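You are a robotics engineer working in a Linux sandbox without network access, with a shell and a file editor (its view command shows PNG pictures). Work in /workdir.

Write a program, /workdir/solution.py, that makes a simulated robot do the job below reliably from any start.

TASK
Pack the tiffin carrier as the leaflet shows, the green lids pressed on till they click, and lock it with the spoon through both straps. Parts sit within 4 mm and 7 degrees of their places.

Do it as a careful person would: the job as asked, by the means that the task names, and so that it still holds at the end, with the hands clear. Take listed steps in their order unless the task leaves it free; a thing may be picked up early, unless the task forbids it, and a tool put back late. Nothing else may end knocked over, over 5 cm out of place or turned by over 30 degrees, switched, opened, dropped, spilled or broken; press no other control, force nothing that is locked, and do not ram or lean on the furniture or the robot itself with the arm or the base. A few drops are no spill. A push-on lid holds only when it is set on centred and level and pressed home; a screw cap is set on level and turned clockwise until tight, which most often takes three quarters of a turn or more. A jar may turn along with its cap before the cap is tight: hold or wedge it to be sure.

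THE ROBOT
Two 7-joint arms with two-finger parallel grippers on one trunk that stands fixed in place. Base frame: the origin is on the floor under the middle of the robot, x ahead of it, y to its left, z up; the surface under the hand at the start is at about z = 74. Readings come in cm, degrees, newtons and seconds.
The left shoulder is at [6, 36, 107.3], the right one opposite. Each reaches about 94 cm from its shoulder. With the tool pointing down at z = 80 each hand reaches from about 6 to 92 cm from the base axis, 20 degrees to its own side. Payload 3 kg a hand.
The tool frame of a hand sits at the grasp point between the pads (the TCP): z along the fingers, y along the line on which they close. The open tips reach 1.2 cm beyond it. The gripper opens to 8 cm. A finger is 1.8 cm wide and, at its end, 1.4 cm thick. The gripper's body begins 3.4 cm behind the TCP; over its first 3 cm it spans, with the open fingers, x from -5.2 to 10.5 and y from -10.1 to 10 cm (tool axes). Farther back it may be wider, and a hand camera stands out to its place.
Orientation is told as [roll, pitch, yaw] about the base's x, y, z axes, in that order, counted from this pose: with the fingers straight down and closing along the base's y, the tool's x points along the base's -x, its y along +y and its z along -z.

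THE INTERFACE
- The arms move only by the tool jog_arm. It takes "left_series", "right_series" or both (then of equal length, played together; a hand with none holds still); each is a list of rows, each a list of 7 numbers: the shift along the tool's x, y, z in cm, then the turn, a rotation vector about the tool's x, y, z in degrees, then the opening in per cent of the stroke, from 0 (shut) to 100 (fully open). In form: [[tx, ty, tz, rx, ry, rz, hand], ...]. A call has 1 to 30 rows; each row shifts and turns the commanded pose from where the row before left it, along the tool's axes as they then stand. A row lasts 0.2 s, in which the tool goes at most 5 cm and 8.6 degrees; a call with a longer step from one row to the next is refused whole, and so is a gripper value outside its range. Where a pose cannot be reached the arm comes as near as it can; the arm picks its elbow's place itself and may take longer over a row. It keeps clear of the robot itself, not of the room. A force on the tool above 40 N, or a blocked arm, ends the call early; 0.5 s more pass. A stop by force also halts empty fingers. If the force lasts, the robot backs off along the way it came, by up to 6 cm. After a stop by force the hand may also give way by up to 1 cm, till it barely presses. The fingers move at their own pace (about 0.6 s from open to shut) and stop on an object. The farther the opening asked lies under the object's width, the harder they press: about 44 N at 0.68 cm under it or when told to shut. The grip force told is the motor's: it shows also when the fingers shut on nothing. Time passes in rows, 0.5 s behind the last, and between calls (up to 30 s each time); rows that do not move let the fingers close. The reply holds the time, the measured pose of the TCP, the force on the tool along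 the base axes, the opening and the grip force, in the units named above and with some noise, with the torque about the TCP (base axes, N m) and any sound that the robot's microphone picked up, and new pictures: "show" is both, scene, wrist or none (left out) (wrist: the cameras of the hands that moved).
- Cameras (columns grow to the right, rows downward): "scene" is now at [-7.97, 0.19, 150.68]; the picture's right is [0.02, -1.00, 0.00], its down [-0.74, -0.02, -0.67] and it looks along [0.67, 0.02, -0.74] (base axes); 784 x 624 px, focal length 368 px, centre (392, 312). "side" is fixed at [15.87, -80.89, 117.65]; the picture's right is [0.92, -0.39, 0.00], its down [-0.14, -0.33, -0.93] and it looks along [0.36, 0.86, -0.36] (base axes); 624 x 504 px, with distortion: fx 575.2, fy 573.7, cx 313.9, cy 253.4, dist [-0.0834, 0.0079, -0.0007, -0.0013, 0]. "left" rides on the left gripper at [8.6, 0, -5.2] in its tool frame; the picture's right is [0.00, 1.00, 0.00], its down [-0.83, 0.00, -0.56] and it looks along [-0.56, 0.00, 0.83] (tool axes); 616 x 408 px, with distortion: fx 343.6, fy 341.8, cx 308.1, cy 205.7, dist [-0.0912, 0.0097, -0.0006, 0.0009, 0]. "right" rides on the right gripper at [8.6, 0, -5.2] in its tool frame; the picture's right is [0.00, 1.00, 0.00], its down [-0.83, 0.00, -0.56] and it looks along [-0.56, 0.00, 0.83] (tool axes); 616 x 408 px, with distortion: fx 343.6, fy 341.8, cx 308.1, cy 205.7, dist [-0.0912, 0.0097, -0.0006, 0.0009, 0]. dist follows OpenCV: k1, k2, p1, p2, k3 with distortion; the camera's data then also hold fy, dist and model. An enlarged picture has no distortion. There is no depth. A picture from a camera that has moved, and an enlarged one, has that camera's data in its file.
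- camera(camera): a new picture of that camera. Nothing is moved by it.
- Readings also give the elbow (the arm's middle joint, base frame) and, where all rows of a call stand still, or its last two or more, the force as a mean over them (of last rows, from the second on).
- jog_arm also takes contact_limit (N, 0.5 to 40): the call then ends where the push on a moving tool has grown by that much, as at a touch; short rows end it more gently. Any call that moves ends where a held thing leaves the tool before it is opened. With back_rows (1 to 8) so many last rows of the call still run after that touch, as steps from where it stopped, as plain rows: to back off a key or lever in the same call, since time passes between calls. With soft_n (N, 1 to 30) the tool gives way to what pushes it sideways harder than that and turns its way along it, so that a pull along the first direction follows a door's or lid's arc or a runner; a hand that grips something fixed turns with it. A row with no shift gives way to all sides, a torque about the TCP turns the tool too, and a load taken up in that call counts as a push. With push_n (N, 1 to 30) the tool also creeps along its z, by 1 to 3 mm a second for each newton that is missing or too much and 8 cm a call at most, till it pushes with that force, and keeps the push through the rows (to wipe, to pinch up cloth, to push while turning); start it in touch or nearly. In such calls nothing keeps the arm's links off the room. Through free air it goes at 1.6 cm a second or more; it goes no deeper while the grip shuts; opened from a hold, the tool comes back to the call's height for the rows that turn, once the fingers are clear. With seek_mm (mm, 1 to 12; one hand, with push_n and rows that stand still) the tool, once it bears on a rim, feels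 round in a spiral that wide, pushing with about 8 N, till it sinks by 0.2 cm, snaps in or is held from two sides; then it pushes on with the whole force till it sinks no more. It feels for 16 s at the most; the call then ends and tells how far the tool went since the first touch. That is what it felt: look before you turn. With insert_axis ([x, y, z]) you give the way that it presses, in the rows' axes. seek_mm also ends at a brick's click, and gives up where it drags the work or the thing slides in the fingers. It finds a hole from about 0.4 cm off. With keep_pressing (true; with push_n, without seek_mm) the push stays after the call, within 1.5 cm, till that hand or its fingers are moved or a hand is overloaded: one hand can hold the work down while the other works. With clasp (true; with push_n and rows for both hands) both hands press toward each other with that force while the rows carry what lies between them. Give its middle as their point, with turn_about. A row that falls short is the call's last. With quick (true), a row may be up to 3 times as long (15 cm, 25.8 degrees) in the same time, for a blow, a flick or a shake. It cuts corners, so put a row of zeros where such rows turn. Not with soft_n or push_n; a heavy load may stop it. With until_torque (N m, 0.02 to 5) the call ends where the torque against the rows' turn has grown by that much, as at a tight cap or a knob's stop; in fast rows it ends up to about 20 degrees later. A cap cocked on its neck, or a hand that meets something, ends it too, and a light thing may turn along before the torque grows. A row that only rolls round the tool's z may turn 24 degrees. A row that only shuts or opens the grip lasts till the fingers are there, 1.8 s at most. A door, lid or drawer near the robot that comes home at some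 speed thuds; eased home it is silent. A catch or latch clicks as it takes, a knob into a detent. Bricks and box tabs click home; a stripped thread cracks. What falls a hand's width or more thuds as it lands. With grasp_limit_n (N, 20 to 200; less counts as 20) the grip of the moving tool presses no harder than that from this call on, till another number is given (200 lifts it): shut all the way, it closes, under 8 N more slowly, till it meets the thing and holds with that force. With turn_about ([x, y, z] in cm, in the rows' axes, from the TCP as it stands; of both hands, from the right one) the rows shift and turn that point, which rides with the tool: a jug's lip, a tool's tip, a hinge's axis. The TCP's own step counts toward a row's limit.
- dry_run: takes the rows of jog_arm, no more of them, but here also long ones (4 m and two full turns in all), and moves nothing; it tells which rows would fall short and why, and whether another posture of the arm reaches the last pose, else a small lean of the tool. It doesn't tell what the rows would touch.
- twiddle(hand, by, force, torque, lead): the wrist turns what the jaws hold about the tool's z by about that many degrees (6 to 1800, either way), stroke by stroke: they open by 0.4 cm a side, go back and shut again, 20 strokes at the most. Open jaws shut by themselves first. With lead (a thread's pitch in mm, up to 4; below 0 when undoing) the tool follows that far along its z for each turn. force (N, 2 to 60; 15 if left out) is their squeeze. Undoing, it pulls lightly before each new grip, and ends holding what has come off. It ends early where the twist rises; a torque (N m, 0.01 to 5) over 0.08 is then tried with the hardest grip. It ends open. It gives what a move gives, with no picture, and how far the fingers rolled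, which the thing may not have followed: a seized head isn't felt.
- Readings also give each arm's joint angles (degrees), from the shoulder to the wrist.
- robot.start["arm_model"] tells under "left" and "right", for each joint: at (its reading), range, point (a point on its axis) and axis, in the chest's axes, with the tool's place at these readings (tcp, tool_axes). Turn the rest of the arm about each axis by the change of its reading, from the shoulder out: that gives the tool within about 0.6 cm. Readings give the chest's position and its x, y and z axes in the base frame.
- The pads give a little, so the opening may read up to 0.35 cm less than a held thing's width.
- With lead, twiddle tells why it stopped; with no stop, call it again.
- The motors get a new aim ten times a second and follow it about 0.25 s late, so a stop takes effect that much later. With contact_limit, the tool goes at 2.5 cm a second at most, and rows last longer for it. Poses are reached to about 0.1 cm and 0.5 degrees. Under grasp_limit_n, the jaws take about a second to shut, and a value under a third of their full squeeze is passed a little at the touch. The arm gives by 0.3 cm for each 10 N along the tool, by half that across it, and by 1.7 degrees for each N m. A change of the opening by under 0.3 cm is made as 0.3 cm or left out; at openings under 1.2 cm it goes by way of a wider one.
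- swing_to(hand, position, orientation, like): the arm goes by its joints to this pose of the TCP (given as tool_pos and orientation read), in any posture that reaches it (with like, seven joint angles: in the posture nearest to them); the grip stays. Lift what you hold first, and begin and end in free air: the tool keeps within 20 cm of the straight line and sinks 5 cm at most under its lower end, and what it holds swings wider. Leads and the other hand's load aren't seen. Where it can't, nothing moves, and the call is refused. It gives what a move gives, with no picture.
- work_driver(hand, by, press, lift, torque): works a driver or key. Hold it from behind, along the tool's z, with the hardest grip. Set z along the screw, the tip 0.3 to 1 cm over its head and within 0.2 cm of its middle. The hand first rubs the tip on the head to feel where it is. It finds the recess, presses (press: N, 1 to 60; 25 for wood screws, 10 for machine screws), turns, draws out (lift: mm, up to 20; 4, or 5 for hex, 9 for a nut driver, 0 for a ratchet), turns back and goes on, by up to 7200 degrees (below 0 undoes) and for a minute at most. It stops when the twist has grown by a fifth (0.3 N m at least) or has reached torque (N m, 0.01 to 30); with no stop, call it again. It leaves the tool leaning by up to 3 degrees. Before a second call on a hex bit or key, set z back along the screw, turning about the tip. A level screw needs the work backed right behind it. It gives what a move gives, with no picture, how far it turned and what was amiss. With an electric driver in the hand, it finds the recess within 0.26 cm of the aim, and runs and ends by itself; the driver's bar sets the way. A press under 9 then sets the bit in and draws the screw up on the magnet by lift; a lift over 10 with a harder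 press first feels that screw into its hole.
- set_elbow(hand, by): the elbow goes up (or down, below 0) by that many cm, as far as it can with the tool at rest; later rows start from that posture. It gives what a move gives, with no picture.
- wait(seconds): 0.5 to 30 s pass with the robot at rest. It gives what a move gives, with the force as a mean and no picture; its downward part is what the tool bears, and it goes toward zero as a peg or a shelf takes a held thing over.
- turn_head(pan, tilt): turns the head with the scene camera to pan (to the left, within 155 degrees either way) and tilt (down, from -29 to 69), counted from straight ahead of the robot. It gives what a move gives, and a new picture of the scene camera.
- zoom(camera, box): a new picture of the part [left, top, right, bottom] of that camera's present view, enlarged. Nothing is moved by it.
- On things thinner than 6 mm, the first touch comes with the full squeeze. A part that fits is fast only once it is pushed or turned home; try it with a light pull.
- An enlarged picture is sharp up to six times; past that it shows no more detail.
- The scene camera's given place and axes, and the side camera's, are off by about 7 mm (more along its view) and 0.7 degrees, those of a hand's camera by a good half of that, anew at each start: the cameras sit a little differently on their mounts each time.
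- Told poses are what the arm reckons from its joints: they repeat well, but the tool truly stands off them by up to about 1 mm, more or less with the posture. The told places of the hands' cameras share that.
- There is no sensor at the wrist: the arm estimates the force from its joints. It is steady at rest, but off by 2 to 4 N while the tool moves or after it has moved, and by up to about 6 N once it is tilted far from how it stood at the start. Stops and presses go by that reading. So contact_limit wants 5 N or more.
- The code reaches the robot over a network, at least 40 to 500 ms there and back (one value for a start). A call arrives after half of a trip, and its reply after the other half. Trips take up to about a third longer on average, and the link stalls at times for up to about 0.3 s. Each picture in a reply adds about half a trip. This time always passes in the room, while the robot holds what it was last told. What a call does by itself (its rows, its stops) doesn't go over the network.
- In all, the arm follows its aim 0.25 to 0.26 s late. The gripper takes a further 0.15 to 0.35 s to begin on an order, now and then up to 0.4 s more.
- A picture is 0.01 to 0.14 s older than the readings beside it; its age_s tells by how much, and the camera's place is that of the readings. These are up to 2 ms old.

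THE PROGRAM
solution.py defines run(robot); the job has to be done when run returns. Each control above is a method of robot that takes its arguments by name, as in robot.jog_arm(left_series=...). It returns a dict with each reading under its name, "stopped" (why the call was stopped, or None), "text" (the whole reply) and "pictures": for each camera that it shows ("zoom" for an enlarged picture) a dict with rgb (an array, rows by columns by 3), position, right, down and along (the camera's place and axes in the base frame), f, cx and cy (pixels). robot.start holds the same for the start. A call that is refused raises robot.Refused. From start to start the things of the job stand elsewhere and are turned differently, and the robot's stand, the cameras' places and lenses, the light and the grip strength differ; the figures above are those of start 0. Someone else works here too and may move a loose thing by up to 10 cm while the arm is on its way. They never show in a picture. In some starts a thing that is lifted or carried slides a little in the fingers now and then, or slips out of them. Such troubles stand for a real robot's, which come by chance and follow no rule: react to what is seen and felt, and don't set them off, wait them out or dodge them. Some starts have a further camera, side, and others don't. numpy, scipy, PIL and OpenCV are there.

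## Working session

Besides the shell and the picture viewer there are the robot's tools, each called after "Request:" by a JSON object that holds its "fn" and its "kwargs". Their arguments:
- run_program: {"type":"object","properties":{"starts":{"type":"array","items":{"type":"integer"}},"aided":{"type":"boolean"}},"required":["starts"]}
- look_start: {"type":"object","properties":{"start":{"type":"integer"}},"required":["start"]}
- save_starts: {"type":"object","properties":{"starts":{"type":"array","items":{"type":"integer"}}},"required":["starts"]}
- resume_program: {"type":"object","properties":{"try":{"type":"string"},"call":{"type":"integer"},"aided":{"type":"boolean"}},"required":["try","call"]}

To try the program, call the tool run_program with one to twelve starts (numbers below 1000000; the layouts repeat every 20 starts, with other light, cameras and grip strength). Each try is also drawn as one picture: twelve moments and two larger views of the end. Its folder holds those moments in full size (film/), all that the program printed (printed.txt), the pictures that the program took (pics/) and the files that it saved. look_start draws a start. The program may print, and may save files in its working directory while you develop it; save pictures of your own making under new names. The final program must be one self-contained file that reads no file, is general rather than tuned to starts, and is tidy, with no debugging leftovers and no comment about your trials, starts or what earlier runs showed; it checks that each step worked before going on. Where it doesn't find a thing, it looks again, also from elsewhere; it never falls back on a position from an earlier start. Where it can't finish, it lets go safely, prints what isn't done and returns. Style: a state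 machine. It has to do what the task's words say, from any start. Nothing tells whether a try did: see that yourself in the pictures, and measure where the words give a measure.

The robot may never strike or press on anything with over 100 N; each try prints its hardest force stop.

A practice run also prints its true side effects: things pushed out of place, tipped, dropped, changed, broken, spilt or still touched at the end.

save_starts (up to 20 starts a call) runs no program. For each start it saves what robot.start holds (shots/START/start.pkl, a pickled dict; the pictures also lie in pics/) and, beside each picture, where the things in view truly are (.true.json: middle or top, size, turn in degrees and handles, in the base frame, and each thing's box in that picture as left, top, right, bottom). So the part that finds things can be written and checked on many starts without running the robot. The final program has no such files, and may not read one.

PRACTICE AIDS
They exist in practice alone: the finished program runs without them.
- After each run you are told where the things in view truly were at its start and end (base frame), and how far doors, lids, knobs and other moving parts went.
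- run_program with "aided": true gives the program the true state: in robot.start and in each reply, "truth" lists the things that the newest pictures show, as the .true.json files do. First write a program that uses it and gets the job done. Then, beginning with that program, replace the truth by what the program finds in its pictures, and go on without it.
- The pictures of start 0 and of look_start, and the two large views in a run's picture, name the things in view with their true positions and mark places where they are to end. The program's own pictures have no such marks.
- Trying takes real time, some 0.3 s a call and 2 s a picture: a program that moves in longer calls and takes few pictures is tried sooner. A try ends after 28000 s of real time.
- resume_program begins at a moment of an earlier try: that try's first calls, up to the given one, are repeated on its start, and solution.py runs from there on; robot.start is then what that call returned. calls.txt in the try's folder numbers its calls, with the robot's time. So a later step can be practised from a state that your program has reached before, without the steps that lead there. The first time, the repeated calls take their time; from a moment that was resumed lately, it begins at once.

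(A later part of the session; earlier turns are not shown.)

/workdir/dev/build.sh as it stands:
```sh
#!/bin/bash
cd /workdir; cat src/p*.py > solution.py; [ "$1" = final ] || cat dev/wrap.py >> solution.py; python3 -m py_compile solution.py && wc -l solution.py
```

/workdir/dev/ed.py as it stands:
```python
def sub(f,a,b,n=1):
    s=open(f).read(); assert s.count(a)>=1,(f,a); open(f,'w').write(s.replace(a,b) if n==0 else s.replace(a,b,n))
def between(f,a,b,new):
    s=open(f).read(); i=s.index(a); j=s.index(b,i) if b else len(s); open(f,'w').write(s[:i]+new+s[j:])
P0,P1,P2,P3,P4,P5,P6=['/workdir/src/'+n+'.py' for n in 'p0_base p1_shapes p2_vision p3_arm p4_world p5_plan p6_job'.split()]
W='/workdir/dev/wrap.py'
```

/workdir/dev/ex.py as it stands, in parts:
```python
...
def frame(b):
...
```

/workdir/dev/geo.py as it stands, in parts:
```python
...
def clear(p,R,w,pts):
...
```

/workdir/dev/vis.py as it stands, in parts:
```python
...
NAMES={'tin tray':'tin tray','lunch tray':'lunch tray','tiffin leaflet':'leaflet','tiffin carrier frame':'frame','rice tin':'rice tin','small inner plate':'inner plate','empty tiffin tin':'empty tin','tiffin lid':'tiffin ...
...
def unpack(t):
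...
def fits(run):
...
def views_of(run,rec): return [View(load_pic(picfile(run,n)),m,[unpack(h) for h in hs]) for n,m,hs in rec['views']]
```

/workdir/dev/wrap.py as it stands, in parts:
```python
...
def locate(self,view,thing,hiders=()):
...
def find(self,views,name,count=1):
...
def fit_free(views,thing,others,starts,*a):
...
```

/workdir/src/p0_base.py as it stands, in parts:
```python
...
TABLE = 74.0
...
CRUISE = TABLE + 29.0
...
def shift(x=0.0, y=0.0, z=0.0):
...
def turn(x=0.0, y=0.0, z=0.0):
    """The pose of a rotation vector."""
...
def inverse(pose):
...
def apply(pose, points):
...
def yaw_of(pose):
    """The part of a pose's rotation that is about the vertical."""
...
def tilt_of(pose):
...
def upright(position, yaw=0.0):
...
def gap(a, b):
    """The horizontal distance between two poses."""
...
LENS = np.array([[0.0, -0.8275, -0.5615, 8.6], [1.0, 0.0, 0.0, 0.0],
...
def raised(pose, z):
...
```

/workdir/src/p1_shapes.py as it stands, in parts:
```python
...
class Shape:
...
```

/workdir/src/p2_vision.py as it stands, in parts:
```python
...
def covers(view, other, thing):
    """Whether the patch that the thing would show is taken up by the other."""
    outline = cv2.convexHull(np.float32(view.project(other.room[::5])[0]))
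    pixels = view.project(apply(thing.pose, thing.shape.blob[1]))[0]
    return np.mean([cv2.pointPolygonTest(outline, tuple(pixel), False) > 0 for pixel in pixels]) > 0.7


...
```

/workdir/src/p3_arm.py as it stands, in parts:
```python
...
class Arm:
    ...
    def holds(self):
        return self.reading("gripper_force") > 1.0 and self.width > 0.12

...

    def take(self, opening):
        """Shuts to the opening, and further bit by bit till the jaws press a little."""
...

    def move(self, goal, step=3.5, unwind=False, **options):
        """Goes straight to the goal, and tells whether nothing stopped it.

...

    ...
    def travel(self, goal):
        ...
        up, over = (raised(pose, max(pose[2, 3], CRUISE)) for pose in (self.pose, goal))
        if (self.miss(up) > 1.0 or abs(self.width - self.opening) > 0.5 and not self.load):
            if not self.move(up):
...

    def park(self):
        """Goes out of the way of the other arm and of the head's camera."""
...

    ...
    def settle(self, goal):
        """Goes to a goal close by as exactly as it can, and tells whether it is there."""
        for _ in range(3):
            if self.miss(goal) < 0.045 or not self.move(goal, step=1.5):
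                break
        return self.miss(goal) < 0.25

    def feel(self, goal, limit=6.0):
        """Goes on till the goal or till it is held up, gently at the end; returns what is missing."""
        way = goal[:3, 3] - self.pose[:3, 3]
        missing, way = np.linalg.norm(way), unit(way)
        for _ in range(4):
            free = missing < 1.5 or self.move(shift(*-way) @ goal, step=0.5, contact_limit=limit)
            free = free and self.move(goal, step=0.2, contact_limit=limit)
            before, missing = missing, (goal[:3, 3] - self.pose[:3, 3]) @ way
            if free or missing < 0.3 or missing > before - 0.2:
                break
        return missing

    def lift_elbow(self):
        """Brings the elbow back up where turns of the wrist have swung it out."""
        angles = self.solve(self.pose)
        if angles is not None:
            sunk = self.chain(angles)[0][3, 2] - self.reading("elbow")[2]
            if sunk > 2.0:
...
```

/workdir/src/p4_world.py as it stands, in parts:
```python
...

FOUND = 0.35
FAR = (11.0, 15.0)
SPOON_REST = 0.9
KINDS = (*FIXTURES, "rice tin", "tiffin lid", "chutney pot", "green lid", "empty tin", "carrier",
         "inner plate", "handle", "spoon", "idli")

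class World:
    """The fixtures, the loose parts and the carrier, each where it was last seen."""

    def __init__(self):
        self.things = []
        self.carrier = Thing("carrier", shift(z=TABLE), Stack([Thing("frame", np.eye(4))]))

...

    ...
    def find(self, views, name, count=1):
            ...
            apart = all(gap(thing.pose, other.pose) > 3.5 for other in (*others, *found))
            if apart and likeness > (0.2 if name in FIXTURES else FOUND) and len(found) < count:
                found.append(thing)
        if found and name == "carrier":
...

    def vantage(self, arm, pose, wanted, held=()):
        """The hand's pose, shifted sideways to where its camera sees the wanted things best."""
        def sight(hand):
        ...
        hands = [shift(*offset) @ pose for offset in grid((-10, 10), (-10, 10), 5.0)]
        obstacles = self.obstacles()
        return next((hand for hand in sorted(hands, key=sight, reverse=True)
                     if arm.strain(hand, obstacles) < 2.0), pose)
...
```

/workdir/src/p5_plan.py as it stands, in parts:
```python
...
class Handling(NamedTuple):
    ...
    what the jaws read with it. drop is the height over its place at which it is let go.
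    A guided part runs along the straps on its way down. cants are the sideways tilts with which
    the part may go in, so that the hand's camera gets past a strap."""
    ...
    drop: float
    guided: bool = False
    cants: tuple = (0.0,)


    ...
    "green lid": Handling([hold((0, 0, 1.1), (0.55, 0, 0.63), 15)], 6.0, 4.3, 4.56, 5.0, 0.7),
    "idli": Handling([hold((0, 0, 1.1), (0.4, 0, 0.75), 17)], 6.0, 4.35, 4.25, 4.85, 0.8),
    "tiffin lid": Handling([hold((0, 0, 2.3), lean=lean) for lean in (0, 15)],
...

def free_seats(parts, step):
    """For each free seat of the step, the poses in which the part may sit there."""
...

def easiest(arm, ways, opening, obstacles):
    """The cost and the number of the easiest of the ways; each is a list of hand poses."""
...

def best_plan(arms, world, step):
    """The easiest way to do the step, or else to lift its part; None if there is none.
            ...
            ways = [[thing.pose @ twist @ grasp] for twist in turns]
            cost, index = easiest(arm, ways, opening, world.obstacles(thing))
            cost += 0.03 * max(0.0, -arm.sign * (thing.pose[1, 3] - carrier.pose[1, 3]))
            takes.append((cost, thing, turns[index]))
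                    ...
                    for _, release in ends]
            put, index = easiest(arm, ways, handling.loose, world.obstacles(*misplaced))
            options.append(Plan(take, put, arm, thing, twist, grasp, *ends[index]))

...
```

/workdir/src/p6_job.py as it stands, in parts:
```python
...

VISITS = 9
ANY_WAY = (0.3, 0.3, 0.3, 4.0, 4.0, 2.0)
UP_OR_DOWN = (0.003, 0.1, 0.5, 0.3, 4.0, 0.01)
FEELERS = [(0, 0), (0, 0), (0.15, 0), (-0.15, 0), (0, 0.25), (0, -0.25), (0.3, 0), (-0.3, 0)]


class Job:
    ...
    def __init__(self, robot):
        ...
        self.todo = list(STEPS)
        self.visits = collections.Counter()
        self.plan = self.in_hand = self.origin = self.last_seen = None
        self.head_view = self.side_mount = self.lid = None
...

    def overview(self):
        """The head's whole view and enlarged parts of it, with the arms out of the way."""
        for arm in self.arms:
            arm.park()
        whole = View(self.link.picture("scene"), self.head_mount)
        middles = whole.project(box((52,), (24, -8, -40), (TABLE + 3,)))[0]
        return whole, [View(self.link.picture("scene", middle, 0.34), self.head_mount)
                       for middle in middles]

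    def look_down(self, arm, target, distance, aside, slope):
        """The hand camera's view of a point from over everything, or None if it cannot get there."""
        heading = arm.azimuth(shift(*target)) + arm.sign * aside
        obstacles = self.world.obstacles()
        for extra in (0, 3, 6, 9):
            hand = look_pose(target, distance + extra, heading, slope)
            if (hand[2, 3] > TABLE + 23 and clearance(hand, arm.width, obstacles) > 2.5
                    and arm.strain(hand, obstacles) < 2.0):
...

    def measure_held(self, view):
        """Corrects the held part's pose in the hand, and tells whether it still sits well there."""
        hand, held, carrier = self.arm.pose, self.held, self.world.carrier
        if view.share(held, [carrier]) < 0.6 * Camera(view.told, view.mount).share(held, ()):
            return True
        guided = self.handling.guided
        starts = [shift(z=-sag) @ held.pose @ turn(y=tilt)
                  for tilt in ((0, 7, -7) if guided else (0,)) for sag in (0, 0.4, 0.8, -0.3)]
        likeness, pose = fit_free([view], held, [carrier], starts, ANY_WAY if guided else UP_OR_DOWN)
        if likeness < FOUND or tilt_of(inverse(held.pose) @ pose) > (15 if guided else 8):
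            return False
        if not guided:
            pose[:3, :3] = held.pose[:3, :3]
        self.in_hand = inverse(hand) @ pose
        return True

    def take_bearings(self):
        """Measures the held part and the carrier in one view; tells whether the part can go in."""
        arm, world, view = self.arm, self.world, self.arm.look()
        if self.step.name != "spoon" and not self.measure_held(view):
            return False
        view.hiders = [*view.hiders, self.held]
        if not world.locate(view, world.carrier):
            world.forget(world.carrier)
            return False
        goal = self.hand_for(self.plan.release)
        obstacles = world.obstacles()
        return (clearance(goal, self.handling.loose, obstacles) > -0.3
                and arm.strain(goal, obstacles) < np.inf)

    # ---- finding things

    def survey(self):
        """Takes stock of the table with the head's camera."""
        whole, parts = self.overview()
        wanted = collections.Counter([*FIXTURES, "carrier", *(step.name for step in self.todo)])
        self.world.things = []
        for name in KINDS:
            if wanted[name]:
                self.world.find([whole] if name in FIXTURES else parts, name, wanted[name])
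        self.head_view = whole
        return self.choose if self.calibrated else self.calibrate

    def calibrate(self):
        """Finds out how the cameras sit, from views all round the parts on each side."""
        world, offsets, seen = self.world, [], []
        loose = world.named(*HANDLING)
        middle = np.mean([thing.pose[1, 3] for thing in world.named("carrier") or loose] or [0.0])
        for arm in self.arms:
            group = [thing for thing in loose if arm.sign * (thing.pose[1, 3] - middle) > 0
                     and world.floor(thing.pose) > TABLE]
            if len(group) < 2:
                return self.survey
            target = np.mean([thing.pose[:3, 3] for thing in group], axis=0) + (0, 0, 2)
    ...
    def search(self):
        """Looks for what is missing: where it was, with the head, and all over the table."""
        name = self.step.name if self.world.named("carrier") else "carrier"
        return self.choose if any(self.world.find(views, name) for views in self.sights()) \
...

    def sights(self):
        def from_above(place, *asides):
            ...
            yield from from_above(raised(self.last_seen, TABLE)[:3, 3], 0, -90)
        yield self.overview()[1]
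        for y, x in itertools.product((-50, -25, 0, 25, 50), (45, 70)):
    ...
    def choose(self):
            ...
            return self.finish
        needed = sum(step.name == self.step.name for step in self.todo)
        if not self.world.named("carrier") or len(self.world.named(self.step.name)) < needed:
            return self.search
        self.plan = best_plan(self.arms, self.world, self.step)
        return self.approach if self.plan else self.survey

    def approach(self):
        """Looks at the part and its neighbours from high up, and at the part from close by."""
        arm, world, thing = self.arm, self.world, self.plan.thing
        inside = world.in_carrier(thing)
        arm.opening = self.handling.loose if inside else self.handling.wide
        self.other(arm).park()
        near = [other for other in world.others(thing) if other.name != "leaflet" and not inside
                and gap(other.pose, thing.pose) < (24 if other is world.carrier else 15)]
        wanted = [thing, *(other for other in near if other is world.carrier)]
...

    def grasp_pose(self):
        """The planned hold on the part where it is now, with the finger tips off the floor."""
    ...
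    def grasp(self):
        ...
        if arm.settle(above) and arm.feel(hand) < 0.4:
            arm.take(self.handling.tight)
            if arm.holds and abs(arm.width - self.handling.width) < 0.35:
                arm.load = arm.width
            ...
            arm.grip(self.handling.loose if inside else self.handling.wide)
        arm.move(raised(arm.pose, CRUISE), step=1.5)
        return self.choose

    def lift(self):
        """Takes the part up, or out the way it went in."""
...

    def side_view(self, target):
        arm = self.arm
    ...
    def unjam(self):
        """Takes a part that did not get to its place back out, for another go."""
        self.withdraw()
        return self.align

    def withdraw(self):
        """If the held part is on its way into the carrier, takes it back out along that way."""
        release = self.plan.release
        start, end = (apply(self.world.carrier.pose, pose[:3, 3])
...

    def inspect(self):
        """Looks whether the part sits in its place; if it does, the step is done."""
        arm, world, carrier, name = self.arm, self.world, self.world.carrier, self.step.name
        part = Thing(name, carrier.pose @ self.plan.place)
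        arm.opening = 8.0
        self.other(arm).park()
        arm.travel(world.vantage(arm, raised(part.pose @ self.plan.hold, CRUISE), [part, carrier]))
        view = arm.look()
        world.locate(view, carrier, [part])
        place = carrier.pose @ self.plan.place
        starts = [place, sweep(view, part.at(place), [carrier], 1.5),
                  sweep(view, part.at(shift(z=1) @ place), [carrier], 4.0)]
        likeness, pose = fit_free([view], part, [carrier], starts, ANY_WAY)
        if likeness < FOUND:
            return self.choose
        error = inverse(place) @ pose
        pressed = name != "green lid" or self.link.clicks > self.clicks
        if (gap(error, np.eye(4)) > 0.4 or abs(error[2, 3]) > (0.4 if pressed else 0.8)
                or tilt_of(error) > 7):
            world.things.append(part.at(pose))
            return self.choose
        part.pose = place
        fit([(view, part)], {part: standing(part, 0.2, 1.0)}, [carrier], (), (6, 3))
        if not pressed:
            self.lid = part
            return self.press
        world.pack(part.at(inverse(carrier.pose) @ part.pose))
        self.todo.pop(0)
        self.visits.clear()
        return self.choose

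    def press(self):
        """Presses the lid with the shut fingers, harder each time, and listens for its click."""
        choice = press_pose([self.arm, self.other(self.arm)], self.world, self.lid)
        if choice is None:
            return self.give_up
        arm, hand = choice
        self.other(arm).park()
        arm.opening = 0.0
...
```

View /tmp/show.png

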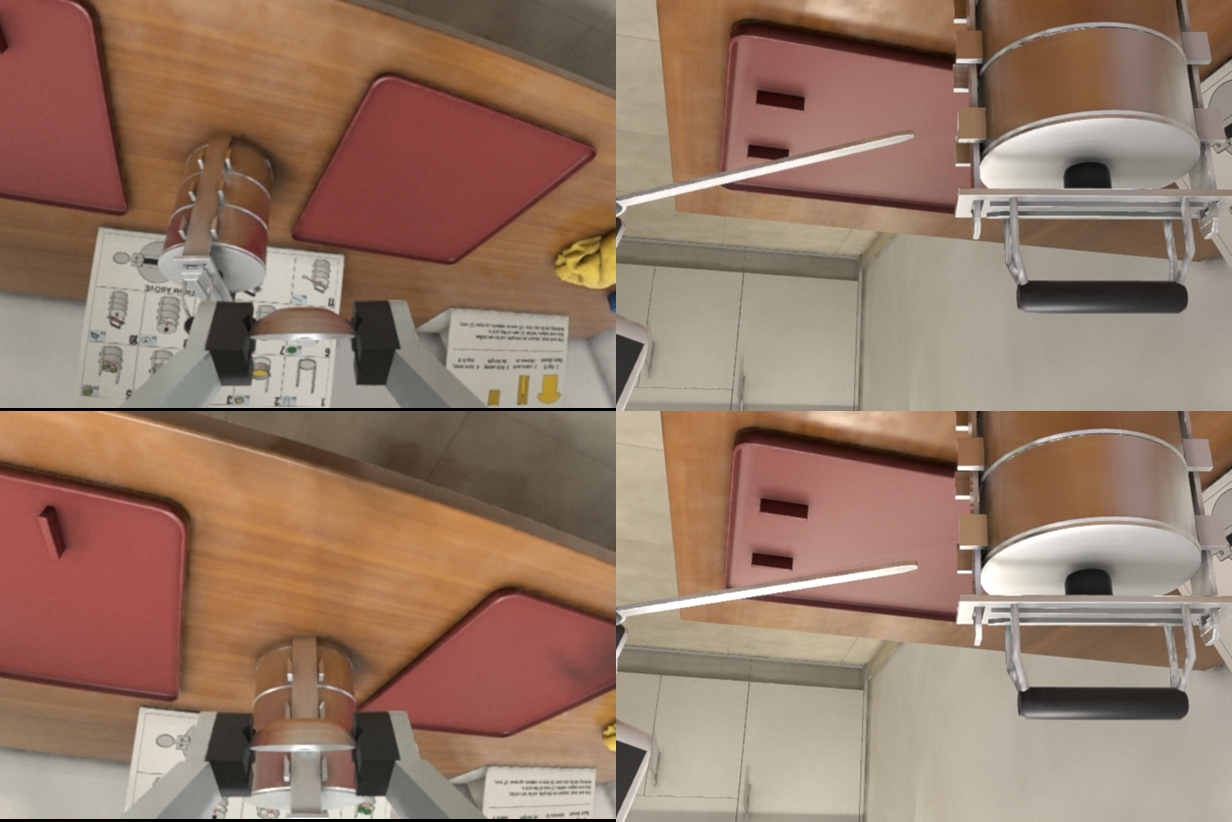

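```bash
cd /workdir/dev && cat > /tmp/e1.py <<'EOF'
from ed import *
# --- vision: the leaflet only covers what is behind it
sub(P2,'''    outline = cv2.convexHull(np.float32(view.project(other.room[::5])[0]))
    pixels = view.project(apply(thing.pose, thing.shape.blob[1]))[0]
    return np.mean([cv2.pointPolygonTest(outline, tuple(pixel), False) > 0 for pixel in pixels]) > 0.7
''','''    patch = apply(thing.pose, thing.shape.blob[1])
    if other.name == "leaflet":
        return other.hides(patch, view.pose[:3, 3]).mean() > 0.7
    outline = cv2.convexHull(np.float32(view.project(other.room[::5])[0]))
    return np.mean([cv2.pointPolygonTest(outline, tuple(pixel), False) > 0
                    for pixel in view.project(patch)[0]]) > 0.7
''')
# --- arm
between(P3,'    def take(self','    def move(self','''    def pinch(self, opening):
        """Shuts on soft food in the smallest strokes, a bit further each time, till it is felt."""
        for aim in np.arange(opening, opening - 0.36, -0.05):
            self.grip(aim + 0.32)
            self.grip(aim)
            if self.holds:
                break

''')
sub(P3,'self.reading("gripper_force") > 1.0 and','self.reading("gripper_force") > 0.9 and')
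between(P3,'        if (self.miss(up) > 1.0','    def park','''        if self.miss(up) > 1.0 or not self.load and abs(self.width - self.opening) > 0.5:
            if not self.move(up):
                raise Blocked
        if self.load or not self.swing(over):
            if not self.move(over, unwind=True):
                raise Blocked
            self.lift_elbow()
        if goal[2, 3] < CRUISE and (self.miss(over) > 2.0 or not self.move(goal, step=2.5)):
            raise Blocked

''')
# --- world
sub(P4,'FOUND = 0.35\n','GLIMPSED, FOUND, RECOGNISED = 0.22, 0.35, 0.45\n')
sub(P4,'''            if apart and likeness > (0.2 if name in FIXTURES else FOUND) and len(found) < count:
''','''            alike = likeness > (GLIMPSED if name in FIXTURES else RECOGNISED)
            if apart and alike and len(found) < count:
''')
sub(P4,'''        self.things = []
        self.carrier''','''        self.things, self.misses = [], []
        self.carrier''')
sub(P4,'''    """The fixtures, the loose parts and the carrier, each where it was last seen."""''','''    """The fixtures, the loose parts and the carrier, each where it was last seen.

    misses are the hand poses in which a part could not be taken or put in."""''')
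sub(P4,'''    def vantage(self, arm, pose, wanted, held=()):
        """The hand's pose, shifted sideways to where its camera sees the wanted things best."""''','''    def vantage(self, arm, pose, wanted, held=(), away_from=()):
        """The hand's pose, shifted sideways to where its camera sees the wanted things best."""''')
sub(P4,'''        obstacles = self.obstacles()
        return next((hand for''','''        hands = [hand for hand in hands if all(gap(hand, other) > 11 for other in away_from)]
        obstacles = self.obstacles()
        return next((hand for''')
# --- plan
sub(P5,'''    A guided part runs along the straps on its way down. cants''','''    A guided part runs along the straps on its way down. A soft one is pinched lightly. cants''')
sub(P5,'''    guided: bool = False
''','''    guided: bool = False
    soft: bool = False
''')
sub(P5,'6.0, 4.35, 4.25, 4.85, 0.8)','6.0, 4.38, 4.25, 4.85, 0.8, soft=True)')
between(P5,'def easiest','def best_plan','''def easiest(arm, ways, opening, obstacles, misses=(), least_room=-0.15):
    """The cost and the number of the easiest of the ways; each is a list of hand poses."""
    costs = []
    for way in ways:
        room = min(clearance(hand, opening, obstacles) for hand in way)
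        tried = sum(gap(miss, way[0]) < 1.5 and np.trace(inverse(miss) @ way[0]) > 3.8
                    for miss in misses)
        costs.append(8.0 * np.exp(-room / 0.4) + 2.0 * tried if room > least_room else np.inf)
    best = np.inf, 0
    for index in np.argsort(costs):
        if costs[index] >= best[0] - 0.05:
            break
        hands = *ways[index], raised(ways[index][-1], CRUISE)
        best = min(best, (costs[index] + max(arm.strain(hand, obstacles) for hand in hands), index))
    return best


''')
sub(P5,'''            cost, index = easiest(arm, ways, opening, world.obstacles(thing))
''','''            cost, index = easiest(arm, ways, opening, world.obstacles(thing), world.misses,
                                  -0.5 if misplaced else -0.15)
''')
sub(P5,'''world.obstacles(*misplaced))
''','''world.obstacles(*misplaced), world.misses)
''')
# --- job
sub(P6,'VISITS = 9\n','VISITS = 12\n')
sub(P6,'''UP_OR_DOWN = (0.003, 0.1, 0.5, 0.3, 4.0, 0.01)
''','''UP_OR_DOWN = (0.003, 0.1, 0.5, 0.3, 4.0, 0.01)
LEVEL = (0.003, 0.1, 0.5, 0.3, 0.3, 0.01)
''')
sub(P6,'''        self.visits = collections.Counter()
''','''        self.visits, self.sought = collections.Counter(), set()
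''')
between(P6,'    def overview','    def look_down','''    def overview(self):
        """Finds the fixtures with the head's camera, and returns its enlarged views around them."""
        world = self.world
        for arm in self.arms:
            arm.park()
        self.head_view = whole = View(self.link.picture("scene"), self.head_mount)
        for name in FIXTURES:
            if not world.named(name):
                world.find([whole], name)
        ends = [tray.pose[:3, 3] for tray in world.named(*TRAYS)]
        if len(ends) < 2:
            ends = box((52,), (24, -40), (TABLE,))
        return [View(self.link.picture("scene", middle, 0.34), self.head_mount)
                for middle in whole.project(np.linspace(*ends, 3))[0]]

''')
between(P6,'    def measure_held','    # ---- finding things','''    def measure_held(self, view):
        """Corrects the held part's pose in the hand, and tells whether it still sits well there."""
        held, carrier, handling = self.held, self.world.carrier, self.handling
        if view.share(held, [carrier]) < 0.6 * Camera(view.told, view.mount).share(held, ()):
            return True
        starts = [shift(z=-sag) @ held.pose @ turn(y=tilt)
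                  for tilt in ((0, 7, -7) if handling.guided else (0,))
                  for sag in (0, 0.4, 0.8, -0.3)]
        freedom = ANY_WAY if handling.guided else LEVEL if handling.soft else UP_OR_DOWN
        likeness, pose = fit_free([view], held, [carrier], starts, freedom)
        if (likeness < (GLIMPSED if handling.soft else FOUND)
                or tilt_of(inverse(held.pose) @ pose) > (15 if handling.guided else 8)):
            return False
        if not handling.guided:
            pose[:3, :3] = held.pose[:3, :3]
        self.in_hand = inverse(self.arm.pose) @ pose
        return True

    def has_room(self):
        """Whether the hand can take the part to its place the way that it now holds it."""
        goal, obstacles = self.hand_for(self.plan.release), self.world.obstacles()
        return (clearance(goal, self.handling.loose, obstacles) > -0.3
                and self.arm.strain(goal, obstacles) < np.inf)

    def take_bearings(self):
        """Measures the held part and the carrier in one view; tells whether the part can go in."""
        world, view = self.world, self.arm.look()
        if self.step.name != "spoon" and not self.measure_held(view):
            return False
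        view.hiders = [*view.hiders, self.held]
        if not world.locate(view, world.carrier):
            world.forget(world.carrier)
            return False
        return self.has_room()

''')
between(P6,'    def survey','    def calibrate','''    def survey(self):
        """Takes stock of the table with the head's camera."""
        world = self.world
        world.things = [thing for thing in world.things if world.in_carrier(thing)]
        views = self.overview()
        for name in KINDS:
            if self.lacking(name):
                world.find(views, name, self.lacking(name))
        return self.choose if self.calibrated else self.calibrate

    def lacking(self, name):
        """How many things of a kind are still needed, and not known to be anywhere."""
        needed = sum(step.name == name for step in self.todo) + (name == "carrier")
        return max(0, needed - len(self.world.named(name)))

    def missing(self):
        """The kind of thing to look for, if any; later parts are looked for only once."""
        later = (step.name for step in self.todo if step.name not in self.sought)
        return next(filter(self.lacking, ("carrier", self.step.name, *later)), None)

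''')
between(P6,'        name = self.step.name if self.world.named("carrier")','    def sights','''        name = self.missing()
        self.sought.add(name)
        found = any(self.world.find(views, name) for views in self.sights())
        return self.choose if found or name != self.missing() else self.give_up

''')
sub(P6,'yield self.overview()[1]','yield self.overview()')
sub(P6,'''        needed = sum(step.name == self.step.name for step in self.todo)
        if not self.world.named("carrier") or len(self.world.named(self.step.name)) < needed:
            return self.search''','''        if self.missing():
            return self.search''')
sub(P6,'''            arm.take(self.handling.tight)
''','''            (arm.pinch if self.handling.soft else arm.grip)(self.handling.tight)
''')
sub(P6,'''        arm.move(raised(arm.pose, CRUISE), step=1.5)
        return self.choose

    def lift''','''        self.world.misses.append(hand)
        arm.move(raised(arm.pose, CRUISE), step=1.5)
        return self.choose

    def lift''')
between(P6,'        for _ in range(3):\n            self.side_mount','    def side_view','''        for _ in range(3):
            self.side_mount = helper.mount.copy()
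            view = self.side_view(apply(self.held.pose, SPOON_TIP))
            match = fit([(view, world.carrier)], {}, [self.held], [(view.mount, [0.2] * 6)],
                        (12, 6, 3))[0]
            starts = [arm.pose @ turn(y=tilt) @ self.in_hand
                      for tilt in sorted(np.arange(-30.0, 30.1, 1.5), key=abs)]
            likeness, pose = fit_free([view, arm.look()], self.held, [world.carrier], starts,
                                      np.multiply(ANY_WAY, 0.5))
            if min(match.quality, likeness) < FOUND:
                helper.park()
                return self.carry if self.visits[self.aim_spoon] % 2 else self.set_aside
            self.in_hand = inverse(arm.pose) @ pose
            error = arm.miss(self.hand_for(way_in))
            if error > 1.0:
                return self.aim_spoon if self.has_room() else self.set_aside
            arm.settle(self.hand_for(way_in))
            if error < 0.12:
                break
        return self.thread

''')
sub(P6,'''        self.withdraw()
        return self.align
''','''        self.withdraw()
        if self.visits[self.unjam] % 4:
            return self.align
        self.world.misses.append(self.hand_for(self.plan.release))
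        return self.set_aside
''')
between(P6,'    def inspect','    def press','''    def inspect(self):
        """Looks from two places whether the part sits in its place; if so, the step is done."""
        arm, world, carrier, name = self.arm, self.world, self.world.carrier, self.step.name
        arm.opening = 8.0
        self.other(arm).park()
        views, hands = [], []
        for _ in range(2):
            part = Thing(name, carrier.pose @ self.plan.place)
            over = raised(part.pose @ self.plan.hold, CRUISE)
            hands.append(world.vantage(arm, over, [part, carrier], away_from=hands))
            arm.travel(hands[-1])
            views.append(arm.look())
            world.locate(views[-1], carrier, [part])
        fit([(view, carrier) for view in views], {carrier: standing(carrier)}, [part], (), (4, 2))
        place = carrier.pose @ self.plan.place
        starts = [place, sweep(views[0], part.at(place), [carrier], 1.5),
                  *(sweep(views[0], part.at(shift(z=z) @ place), [carrier], 4.0) for z in (1, 2, -2))]
        likeness, part.pose = fit_free(views, part, [carrier], starts, ANY_WAY)
        if likeness < FOUND:
            return self.choose
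        error = inverse(place) @ part.pose
        pressed = name != "green lid" or self.link.clicks > self.clicks
        if (gap(error, np.eye(4)) > 0.4 or abs(error[2, 3]) > (0.45 if pressed else 0.9)
                or tilt_of(error) > 7):
            world.things.append(part)
            return self.choose
        part.pose = place
        fit([(view, part) for view in views], {part: standing(part, 0.3, 1.0)}, [carrier], (), (6, 3))
        if not pressed:
            self.lid = part
            return self.press
        world.pack(part.at(inverse(carrier.pose) @ part.pose))
        self.todo.pop(0)
        self.visits.clear()
        world.misses.clear()
        return self.choose

''')
EOF
python3 /tmp/e1.py 2>&1 | tail -3; cd /workdir; PYTHONPATH=dev python3 /tmp/e1.py 2>&1 | tail -1 | cut -c1-200; dev/build.sh
```

```text
  File "/tmp/e1.py", line 1, in <module>
    from ed import *
ModuleNotFoundError: No module named 'ed'
1958 solution.py
```

```bash
cd /workdir && cat > /tmp/e2.py <<'EOF'
from ed import *
sub(P6,'''        world = self.world
        world.things = [thing for thing in world.things if world.in_carrier(thing)]
        views = self.overview()
        for name in KINDS:
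            if self.lacking(name):
                world.find(views, name, self.lacking(name))
''','''        self.world.things = []
        views = self.overview()
        for name in filter(self.lacking, KINDS):
            self.world.find(views, name, self.lacking(name))
''')
sub(P4,'''KINDS = (*FIXTURES, "rice tin", "tiffin lid", "chutney pot", "green lid", "empty tin", "carrier",
         "inner plate", "handle", "spoon", "idli")''','''KINDS = ("rice tin", "tiffin lid", "chutney pot", "green lid", "empty tin", "carrier",
         "inner plate", "handle", "spoon", "idli")''')
sub(P6,'''        found = any(self.world.find(views, name) for views in self.sights())
        return self.choose if found or name != self.missing() else self.give_up
''','''        if any(self.world.find(views, name) for views in self.sights()) or name != self.missing():
            return self.choose
        may_be_inside = self.visits[self.lift] and self.visits[self.search] < 3
        return self.inspect if may_be_inside else self.give_up
''')
sub(P6,'''        self.plan = best_plan(self.arms, self.world, self.step)
        return self.approach if self.plan else self.survey
''','''        plan = best_plan(self.arms, self.world, self.step)
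        if plan is None:
            return self.survey
        self.plan = plan
        self.other(self.arm).park()
        if self.world.in_carrier(plan.thing):
            self.arm.opening = self.handling.loose
            self.arm.travel(raised(self.grasp_pose(), CRUISE))
            return self.grasp
        return self.approach
''')
between(P6,'        inside = world.in_carrier(thing)\n        arm.opening','    def grasp_pose','''        arm.opening = self.handling.wide
        near = [other for other in world.others(thing) if other.name != "leaflet"
                and gap(other.pose, thing.pose) < (24 if other is world.carrier else 15)]
        wanted = [thing, *(other for other in near if other is world.carrier)]
        arm.travel(world.vantage(arm, raised(self.grasp_pose(), CRUISE), wanted))
        view, moved = arm.look(), False
        for other in (thing, *near):
            if view.share(other, world.others(other)) > 0.5 and not world.locate(view, other):
                moved |= world.follow(view, other)
        if moved:
            return self.choose
        arm.travel(shift(z=8) @ self.grasp_pose())
        if world.locate(arm.look(), thing):
            return self.grasp
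        self.last_seen = thing.pose
        world.forget(thing)
        return self.choose

''')
sub(P6,'''        arm.move(raised(arm.pose, CRUISE), step=1.5)
        return self.choose

    def lift''','''        arm.move(raised(arm.pose, CRUISE), step=1.5)
        if inside:
            self.world.forget(thing)
        return self.inspect if inside else self.choose

    def lift''')
between(P6,'    def inspect','    def press','''    def inspect(self):
        """Looks whether the part sits in a seat that was free; if it does, the step is done."""
        world, carrier, name = self.world, self.world.carrier, self.step.name
        views = self.two_views()
        places = sorted((carrier.pose @ poses[0] for poses in free_seats(carrier.shape.parts, self.step)),
                        key=lambda place: gap(place, carrier.pose @ self.plan.place))
        part = Thing(name, places[0])
        starts = places + [sweep(views[0], part.at(shift(z=z) @ part.pose), [carrier], radius)
                           for z, radius in ((0, 1.5), (1, 3.0), (2, 3.0))]
        likeness, part.pose = fit_free(views, part, [carrier], starts, ANY_WAY)
        if likeness < FOUND or is_packed(carrier.shape.parts, name, inverse(carrier.pose) @ part.pose):
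            return self.choose
        place = min(places, key=lambda place: gap(place, part.pose))
        lid, clicked = name == "green lid", self.link.clicks > self.clicks
        seated = (gap(place, part.pose) < 0.4 and tilt_of(part.pose) < 7
                  and abs(part.pose[2, 3] - place[2, 3]) < (0.9 if lid else 0.45))
        if lid and not clicked and seated and self.visits[self.press] < 2 * self.visits[self.lift]:
            self.lid = part.at(upright((*part.pose[:2, 3], place[2, 3])))
            return self.press
        if not (clicked if lid else seated):
            world.things.append(part)
            return self.choose
        part.pose = place
        fit([(view, part) for view in views], {part: standing(part, 0.3, 1.0)}, [carrier], (), (6, 3))
        world.pack(part.at(inverse(carrier.pose) @ part.pose))
        self.todo.pop(0)
        self.visits.clear()
        world.misses.clear()
        return self.choose

    def two_views(self):
        """Views of the part's place from two points apart, with the carrier measured in them."""
        arm, world, carrier = self.arm, self.world, self.world.carrier
        arm.opening = 8.0
        self.other(arm).park()
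        views, hands = [], []
        for _ in range(2):
            part = Thing(self.step.name, carrier.pose @ self.plan.place)
            over = raised(part.pose @ self.plan.hold, CRUISE)
            hands.append(world.vantage(arm, over, [part, carrier], away_from=hands))
            arm.travel(hands[-1])
            views.append(arm.look())
            world.locate(views[-1], carrier, [part])
        fit([(view, carrier) for view in views], {carrier: standing(carrier)}, [part], (), (4, 2))
        return views

''')
between(P5,'def free_seats','def easiest','''def is_packed(parts, name, pose):
    """Whether a part of that kind is already at that pose in the carrier's frame."""
    return any(np.linalg.norm(part.pose[:3, 3] - pose[:3, 3]) < 2.0
               for part in parts if part.name == name)


def free_seats(parts, step):
    """For each free seat of the step, the poses in which the part may sit there."""
    bases = [part.pose for part in parts if part.name == step.base]
    for base, side in itertools.product(bases, (0, 180) if step.seat else (0,)):
        spot = raised(base @ turn(z=side) @ shift(x=step.seat), step.height)
        if base[2, 3] > bases[-1][2, 3] - 1.0 and not is_packed(parts, step.name, spot):
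            yaw = yaw_of(spot) if SHAPES[step.name].period else 0.0
            yield [upright(spot[:3, 3], yaw) @ twist for twist in twists(step.name)]


''')
EOF
PYTHONPATH=dev python3 /tmp/e2.py; dev/build.sh
cat > dev/t7.py <<'EOF'
import sys; sys.path.insert(0,'/workdir/dev')
from vis import *
for run in sys.argv[2:]:
  run='/workdir/runs/'+run
  for r in fits(run):
    if r['tag']=='free' and r['thing'][0]==sys.argv[1] and r['state'] in('carry','align','aim_spoon'):
        vs=views_of(run,r); th=unpack(r['thing']); others=[unpack(o) for o in r['others']]; st=r['start']
        if th.name=='idli':
            s,p=fit_free(vs,th,others,[shift(z=-z)@st for z in (0,.4,.8,-.3)],LEVEL)
        else:
            t0=time.time()
            hand=vs[1].told@inverse(LENS)
            s,p=fit_free(vs,th,others,[hand@turn(y=t)@inverse(hand)@st for t in sorted(np.arange(-30,30.1,1.5),key=abs)],np.multiply(ANY_WAY,.5))
            print('%.1fs'%(time.time()-t0),end=' ')
        t=min([t for t in r['truth'] if NAMES.get(t['name'])==th.name],key=lambda t:np.linalg.norm(np.array(t['centre'])-p[:3,3]))
        print(run[-10:],r['views'][0][0],'old %.2f new %.2f'%(r['score'],s),'dz %.2f errz %.2f'%(p[2,3]-st[2,3],p[2,3]-t['foot_top_z'][0]),'tilt %.1f true %s'%(tilt_of(p),t['tilt']))
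EOF
python3 dev/t7.py idli 020_start7 020_start9 020_start8 020_start3; python3 dev/t7.py spoon 020_start8 020_start3
```

```text
1978 solution.py
020_start7 p69r old 0.31 new 0.29 dz -0.17 errz -0.17 tilt 0.0 true 0
020_start7 p72r old 0.36 new 0.36 dz -0.25 errz -0.18 tilt 0.1 true 0
020_start7 p75r old 0.29 new 0.30 dz -0.14 errz -0.21 tilt 0.2 true 0
020_start7 p78r old 0.36 new 0.35 dz -0.25 errz -0.20 tilt 0.2 true 0
020_start7 p79r old 0.41 new 0.39 dz 0.60 errz -0.17 tilt 0.4 true 0
020_start7 p80r old 0.40 new 0.39 dz 0.02 errz -0.10 tilt 0.3 true 0
020_start9 p66r old 0.37 new 0.40 dz -0.09 errz -0.02 tilt 0.5 true 0
020_start9 p67r old 0.34 new 0.27 dz 0.10 errz -0.04 tilt 0.5 true 0
020_start9 p70r old 0.40 new 0.36 dz -0.08 errz -0.09 tilt 0.4 true 0
020_start9 p73r old 0.34 new 0.31 dz -0.15 errz -0.16 tilt 0.3 true 0
020_start9 p76r old 0.39 new 0.39 dz -0.13 errz -0.05 tilt 0.4 true 0
020_start9 p77r old 0.34 new 0.30 dz 0.14 errz 0.05 tilt 0.5 true 0
020_start9 p80r old 0.36 new 0.32 dz -0.11 errz -0.07 tilt 0.2 true 0
020_start9 p87r old 0.37 new 0.37 dz -0.42 errz -0.02 tilt 0.1 true 1
020_start9 p88r old 0.35 new 0.34 dz 0.16 errz -0.05 tilt 0.5 true 1
020_start8 p73r old 0.40 new 0.39 dz -0.26 errz -0.18 tilt 0.1 true 1
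020_start8 p74r old 0.41 new 0.41 dz 0.01 errz -0.16 tilt 0.6 true 1
020_start8 p79r old 0.56 new 0.56 dz -0.65 errz -0.09 tilt 0.4 true 2
020_start8 p80r old 0.45 new 0.40 dz 0.01 errz -0.01 tilt 0.1 true 2
020_start3 p68r old 0.45 new 0.37 dz -0.19 errz -0.19 tilt 0.3 true 0
020_start3 p69r old 0.47 new 0.39 dz -0.04 errz -0.20 tilt 0.4 true 0
020_start3 p74r old 0.59 new 0.57 dz 0.02 errz 0.06 tilt 0.5 true 0
020_start3 p75r old 0.51 new 0.40 dz 0.02 errz -0.02 tilt 0.6 true 0
0.5s 020_start8 p96L old 0.16 new 0.68 dz 0.09 errz 4.34 tilt 16.0 true 14
0.5s 020_start8 p99L old 0.16 new 0.62 dz 0.05 errz 4.18 tilt 13.9 true 14
1.1s 020_start8 p102L old 0.20 new 0.59 dz -0.04 errz 2.99 tilt 10.0 true 10
1.0s 020_start8 p105L old 0.24 new 0.59 dz -0.00 errz 3.17 tilt 10.6 true 10
1.0s 020_start8 p108L old 0.23 new 0.57 dz 0.01 errz 3.12 tilt 10.3 true 10
1.1s 020_start8 p111L old 0.21 new 0.61 dz -0.09 errz 3.04 tilt 10.1 true 10
1.3s 020_start8 p114L old 0.19 new 0.60 dz -0.02 errz 3.02 tilt 10.2 true 10
1.3s 020_start8 p117L old 0.20 new 0.59 dz -0.01 errz 3.03 tilt 10.1 true 10
1.3s 020_start8 p120L old 0.33 new 0.58 dz -0.10 errz 2.59 tilt 8.8 true 9
0.0s 020_start3 p96L old 0.73 new 0.73 dz 0.02 errz 0.13 tilt 0.6 true 1
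```

```bash
cd /workdir && cat > /tmp/e3.py <<'EOF'
from ed import *
sub(P6,'''> (15 if handling.guided else 8)):
            return False
''','''> (15 if handling.guided else 8)):
            return handling.soft and self.arm.holds
''')
EOF
PYTHONPATH=dev python3 /tmp/e3.py; dev/build.sh
```

```text
1978 solution.py
```

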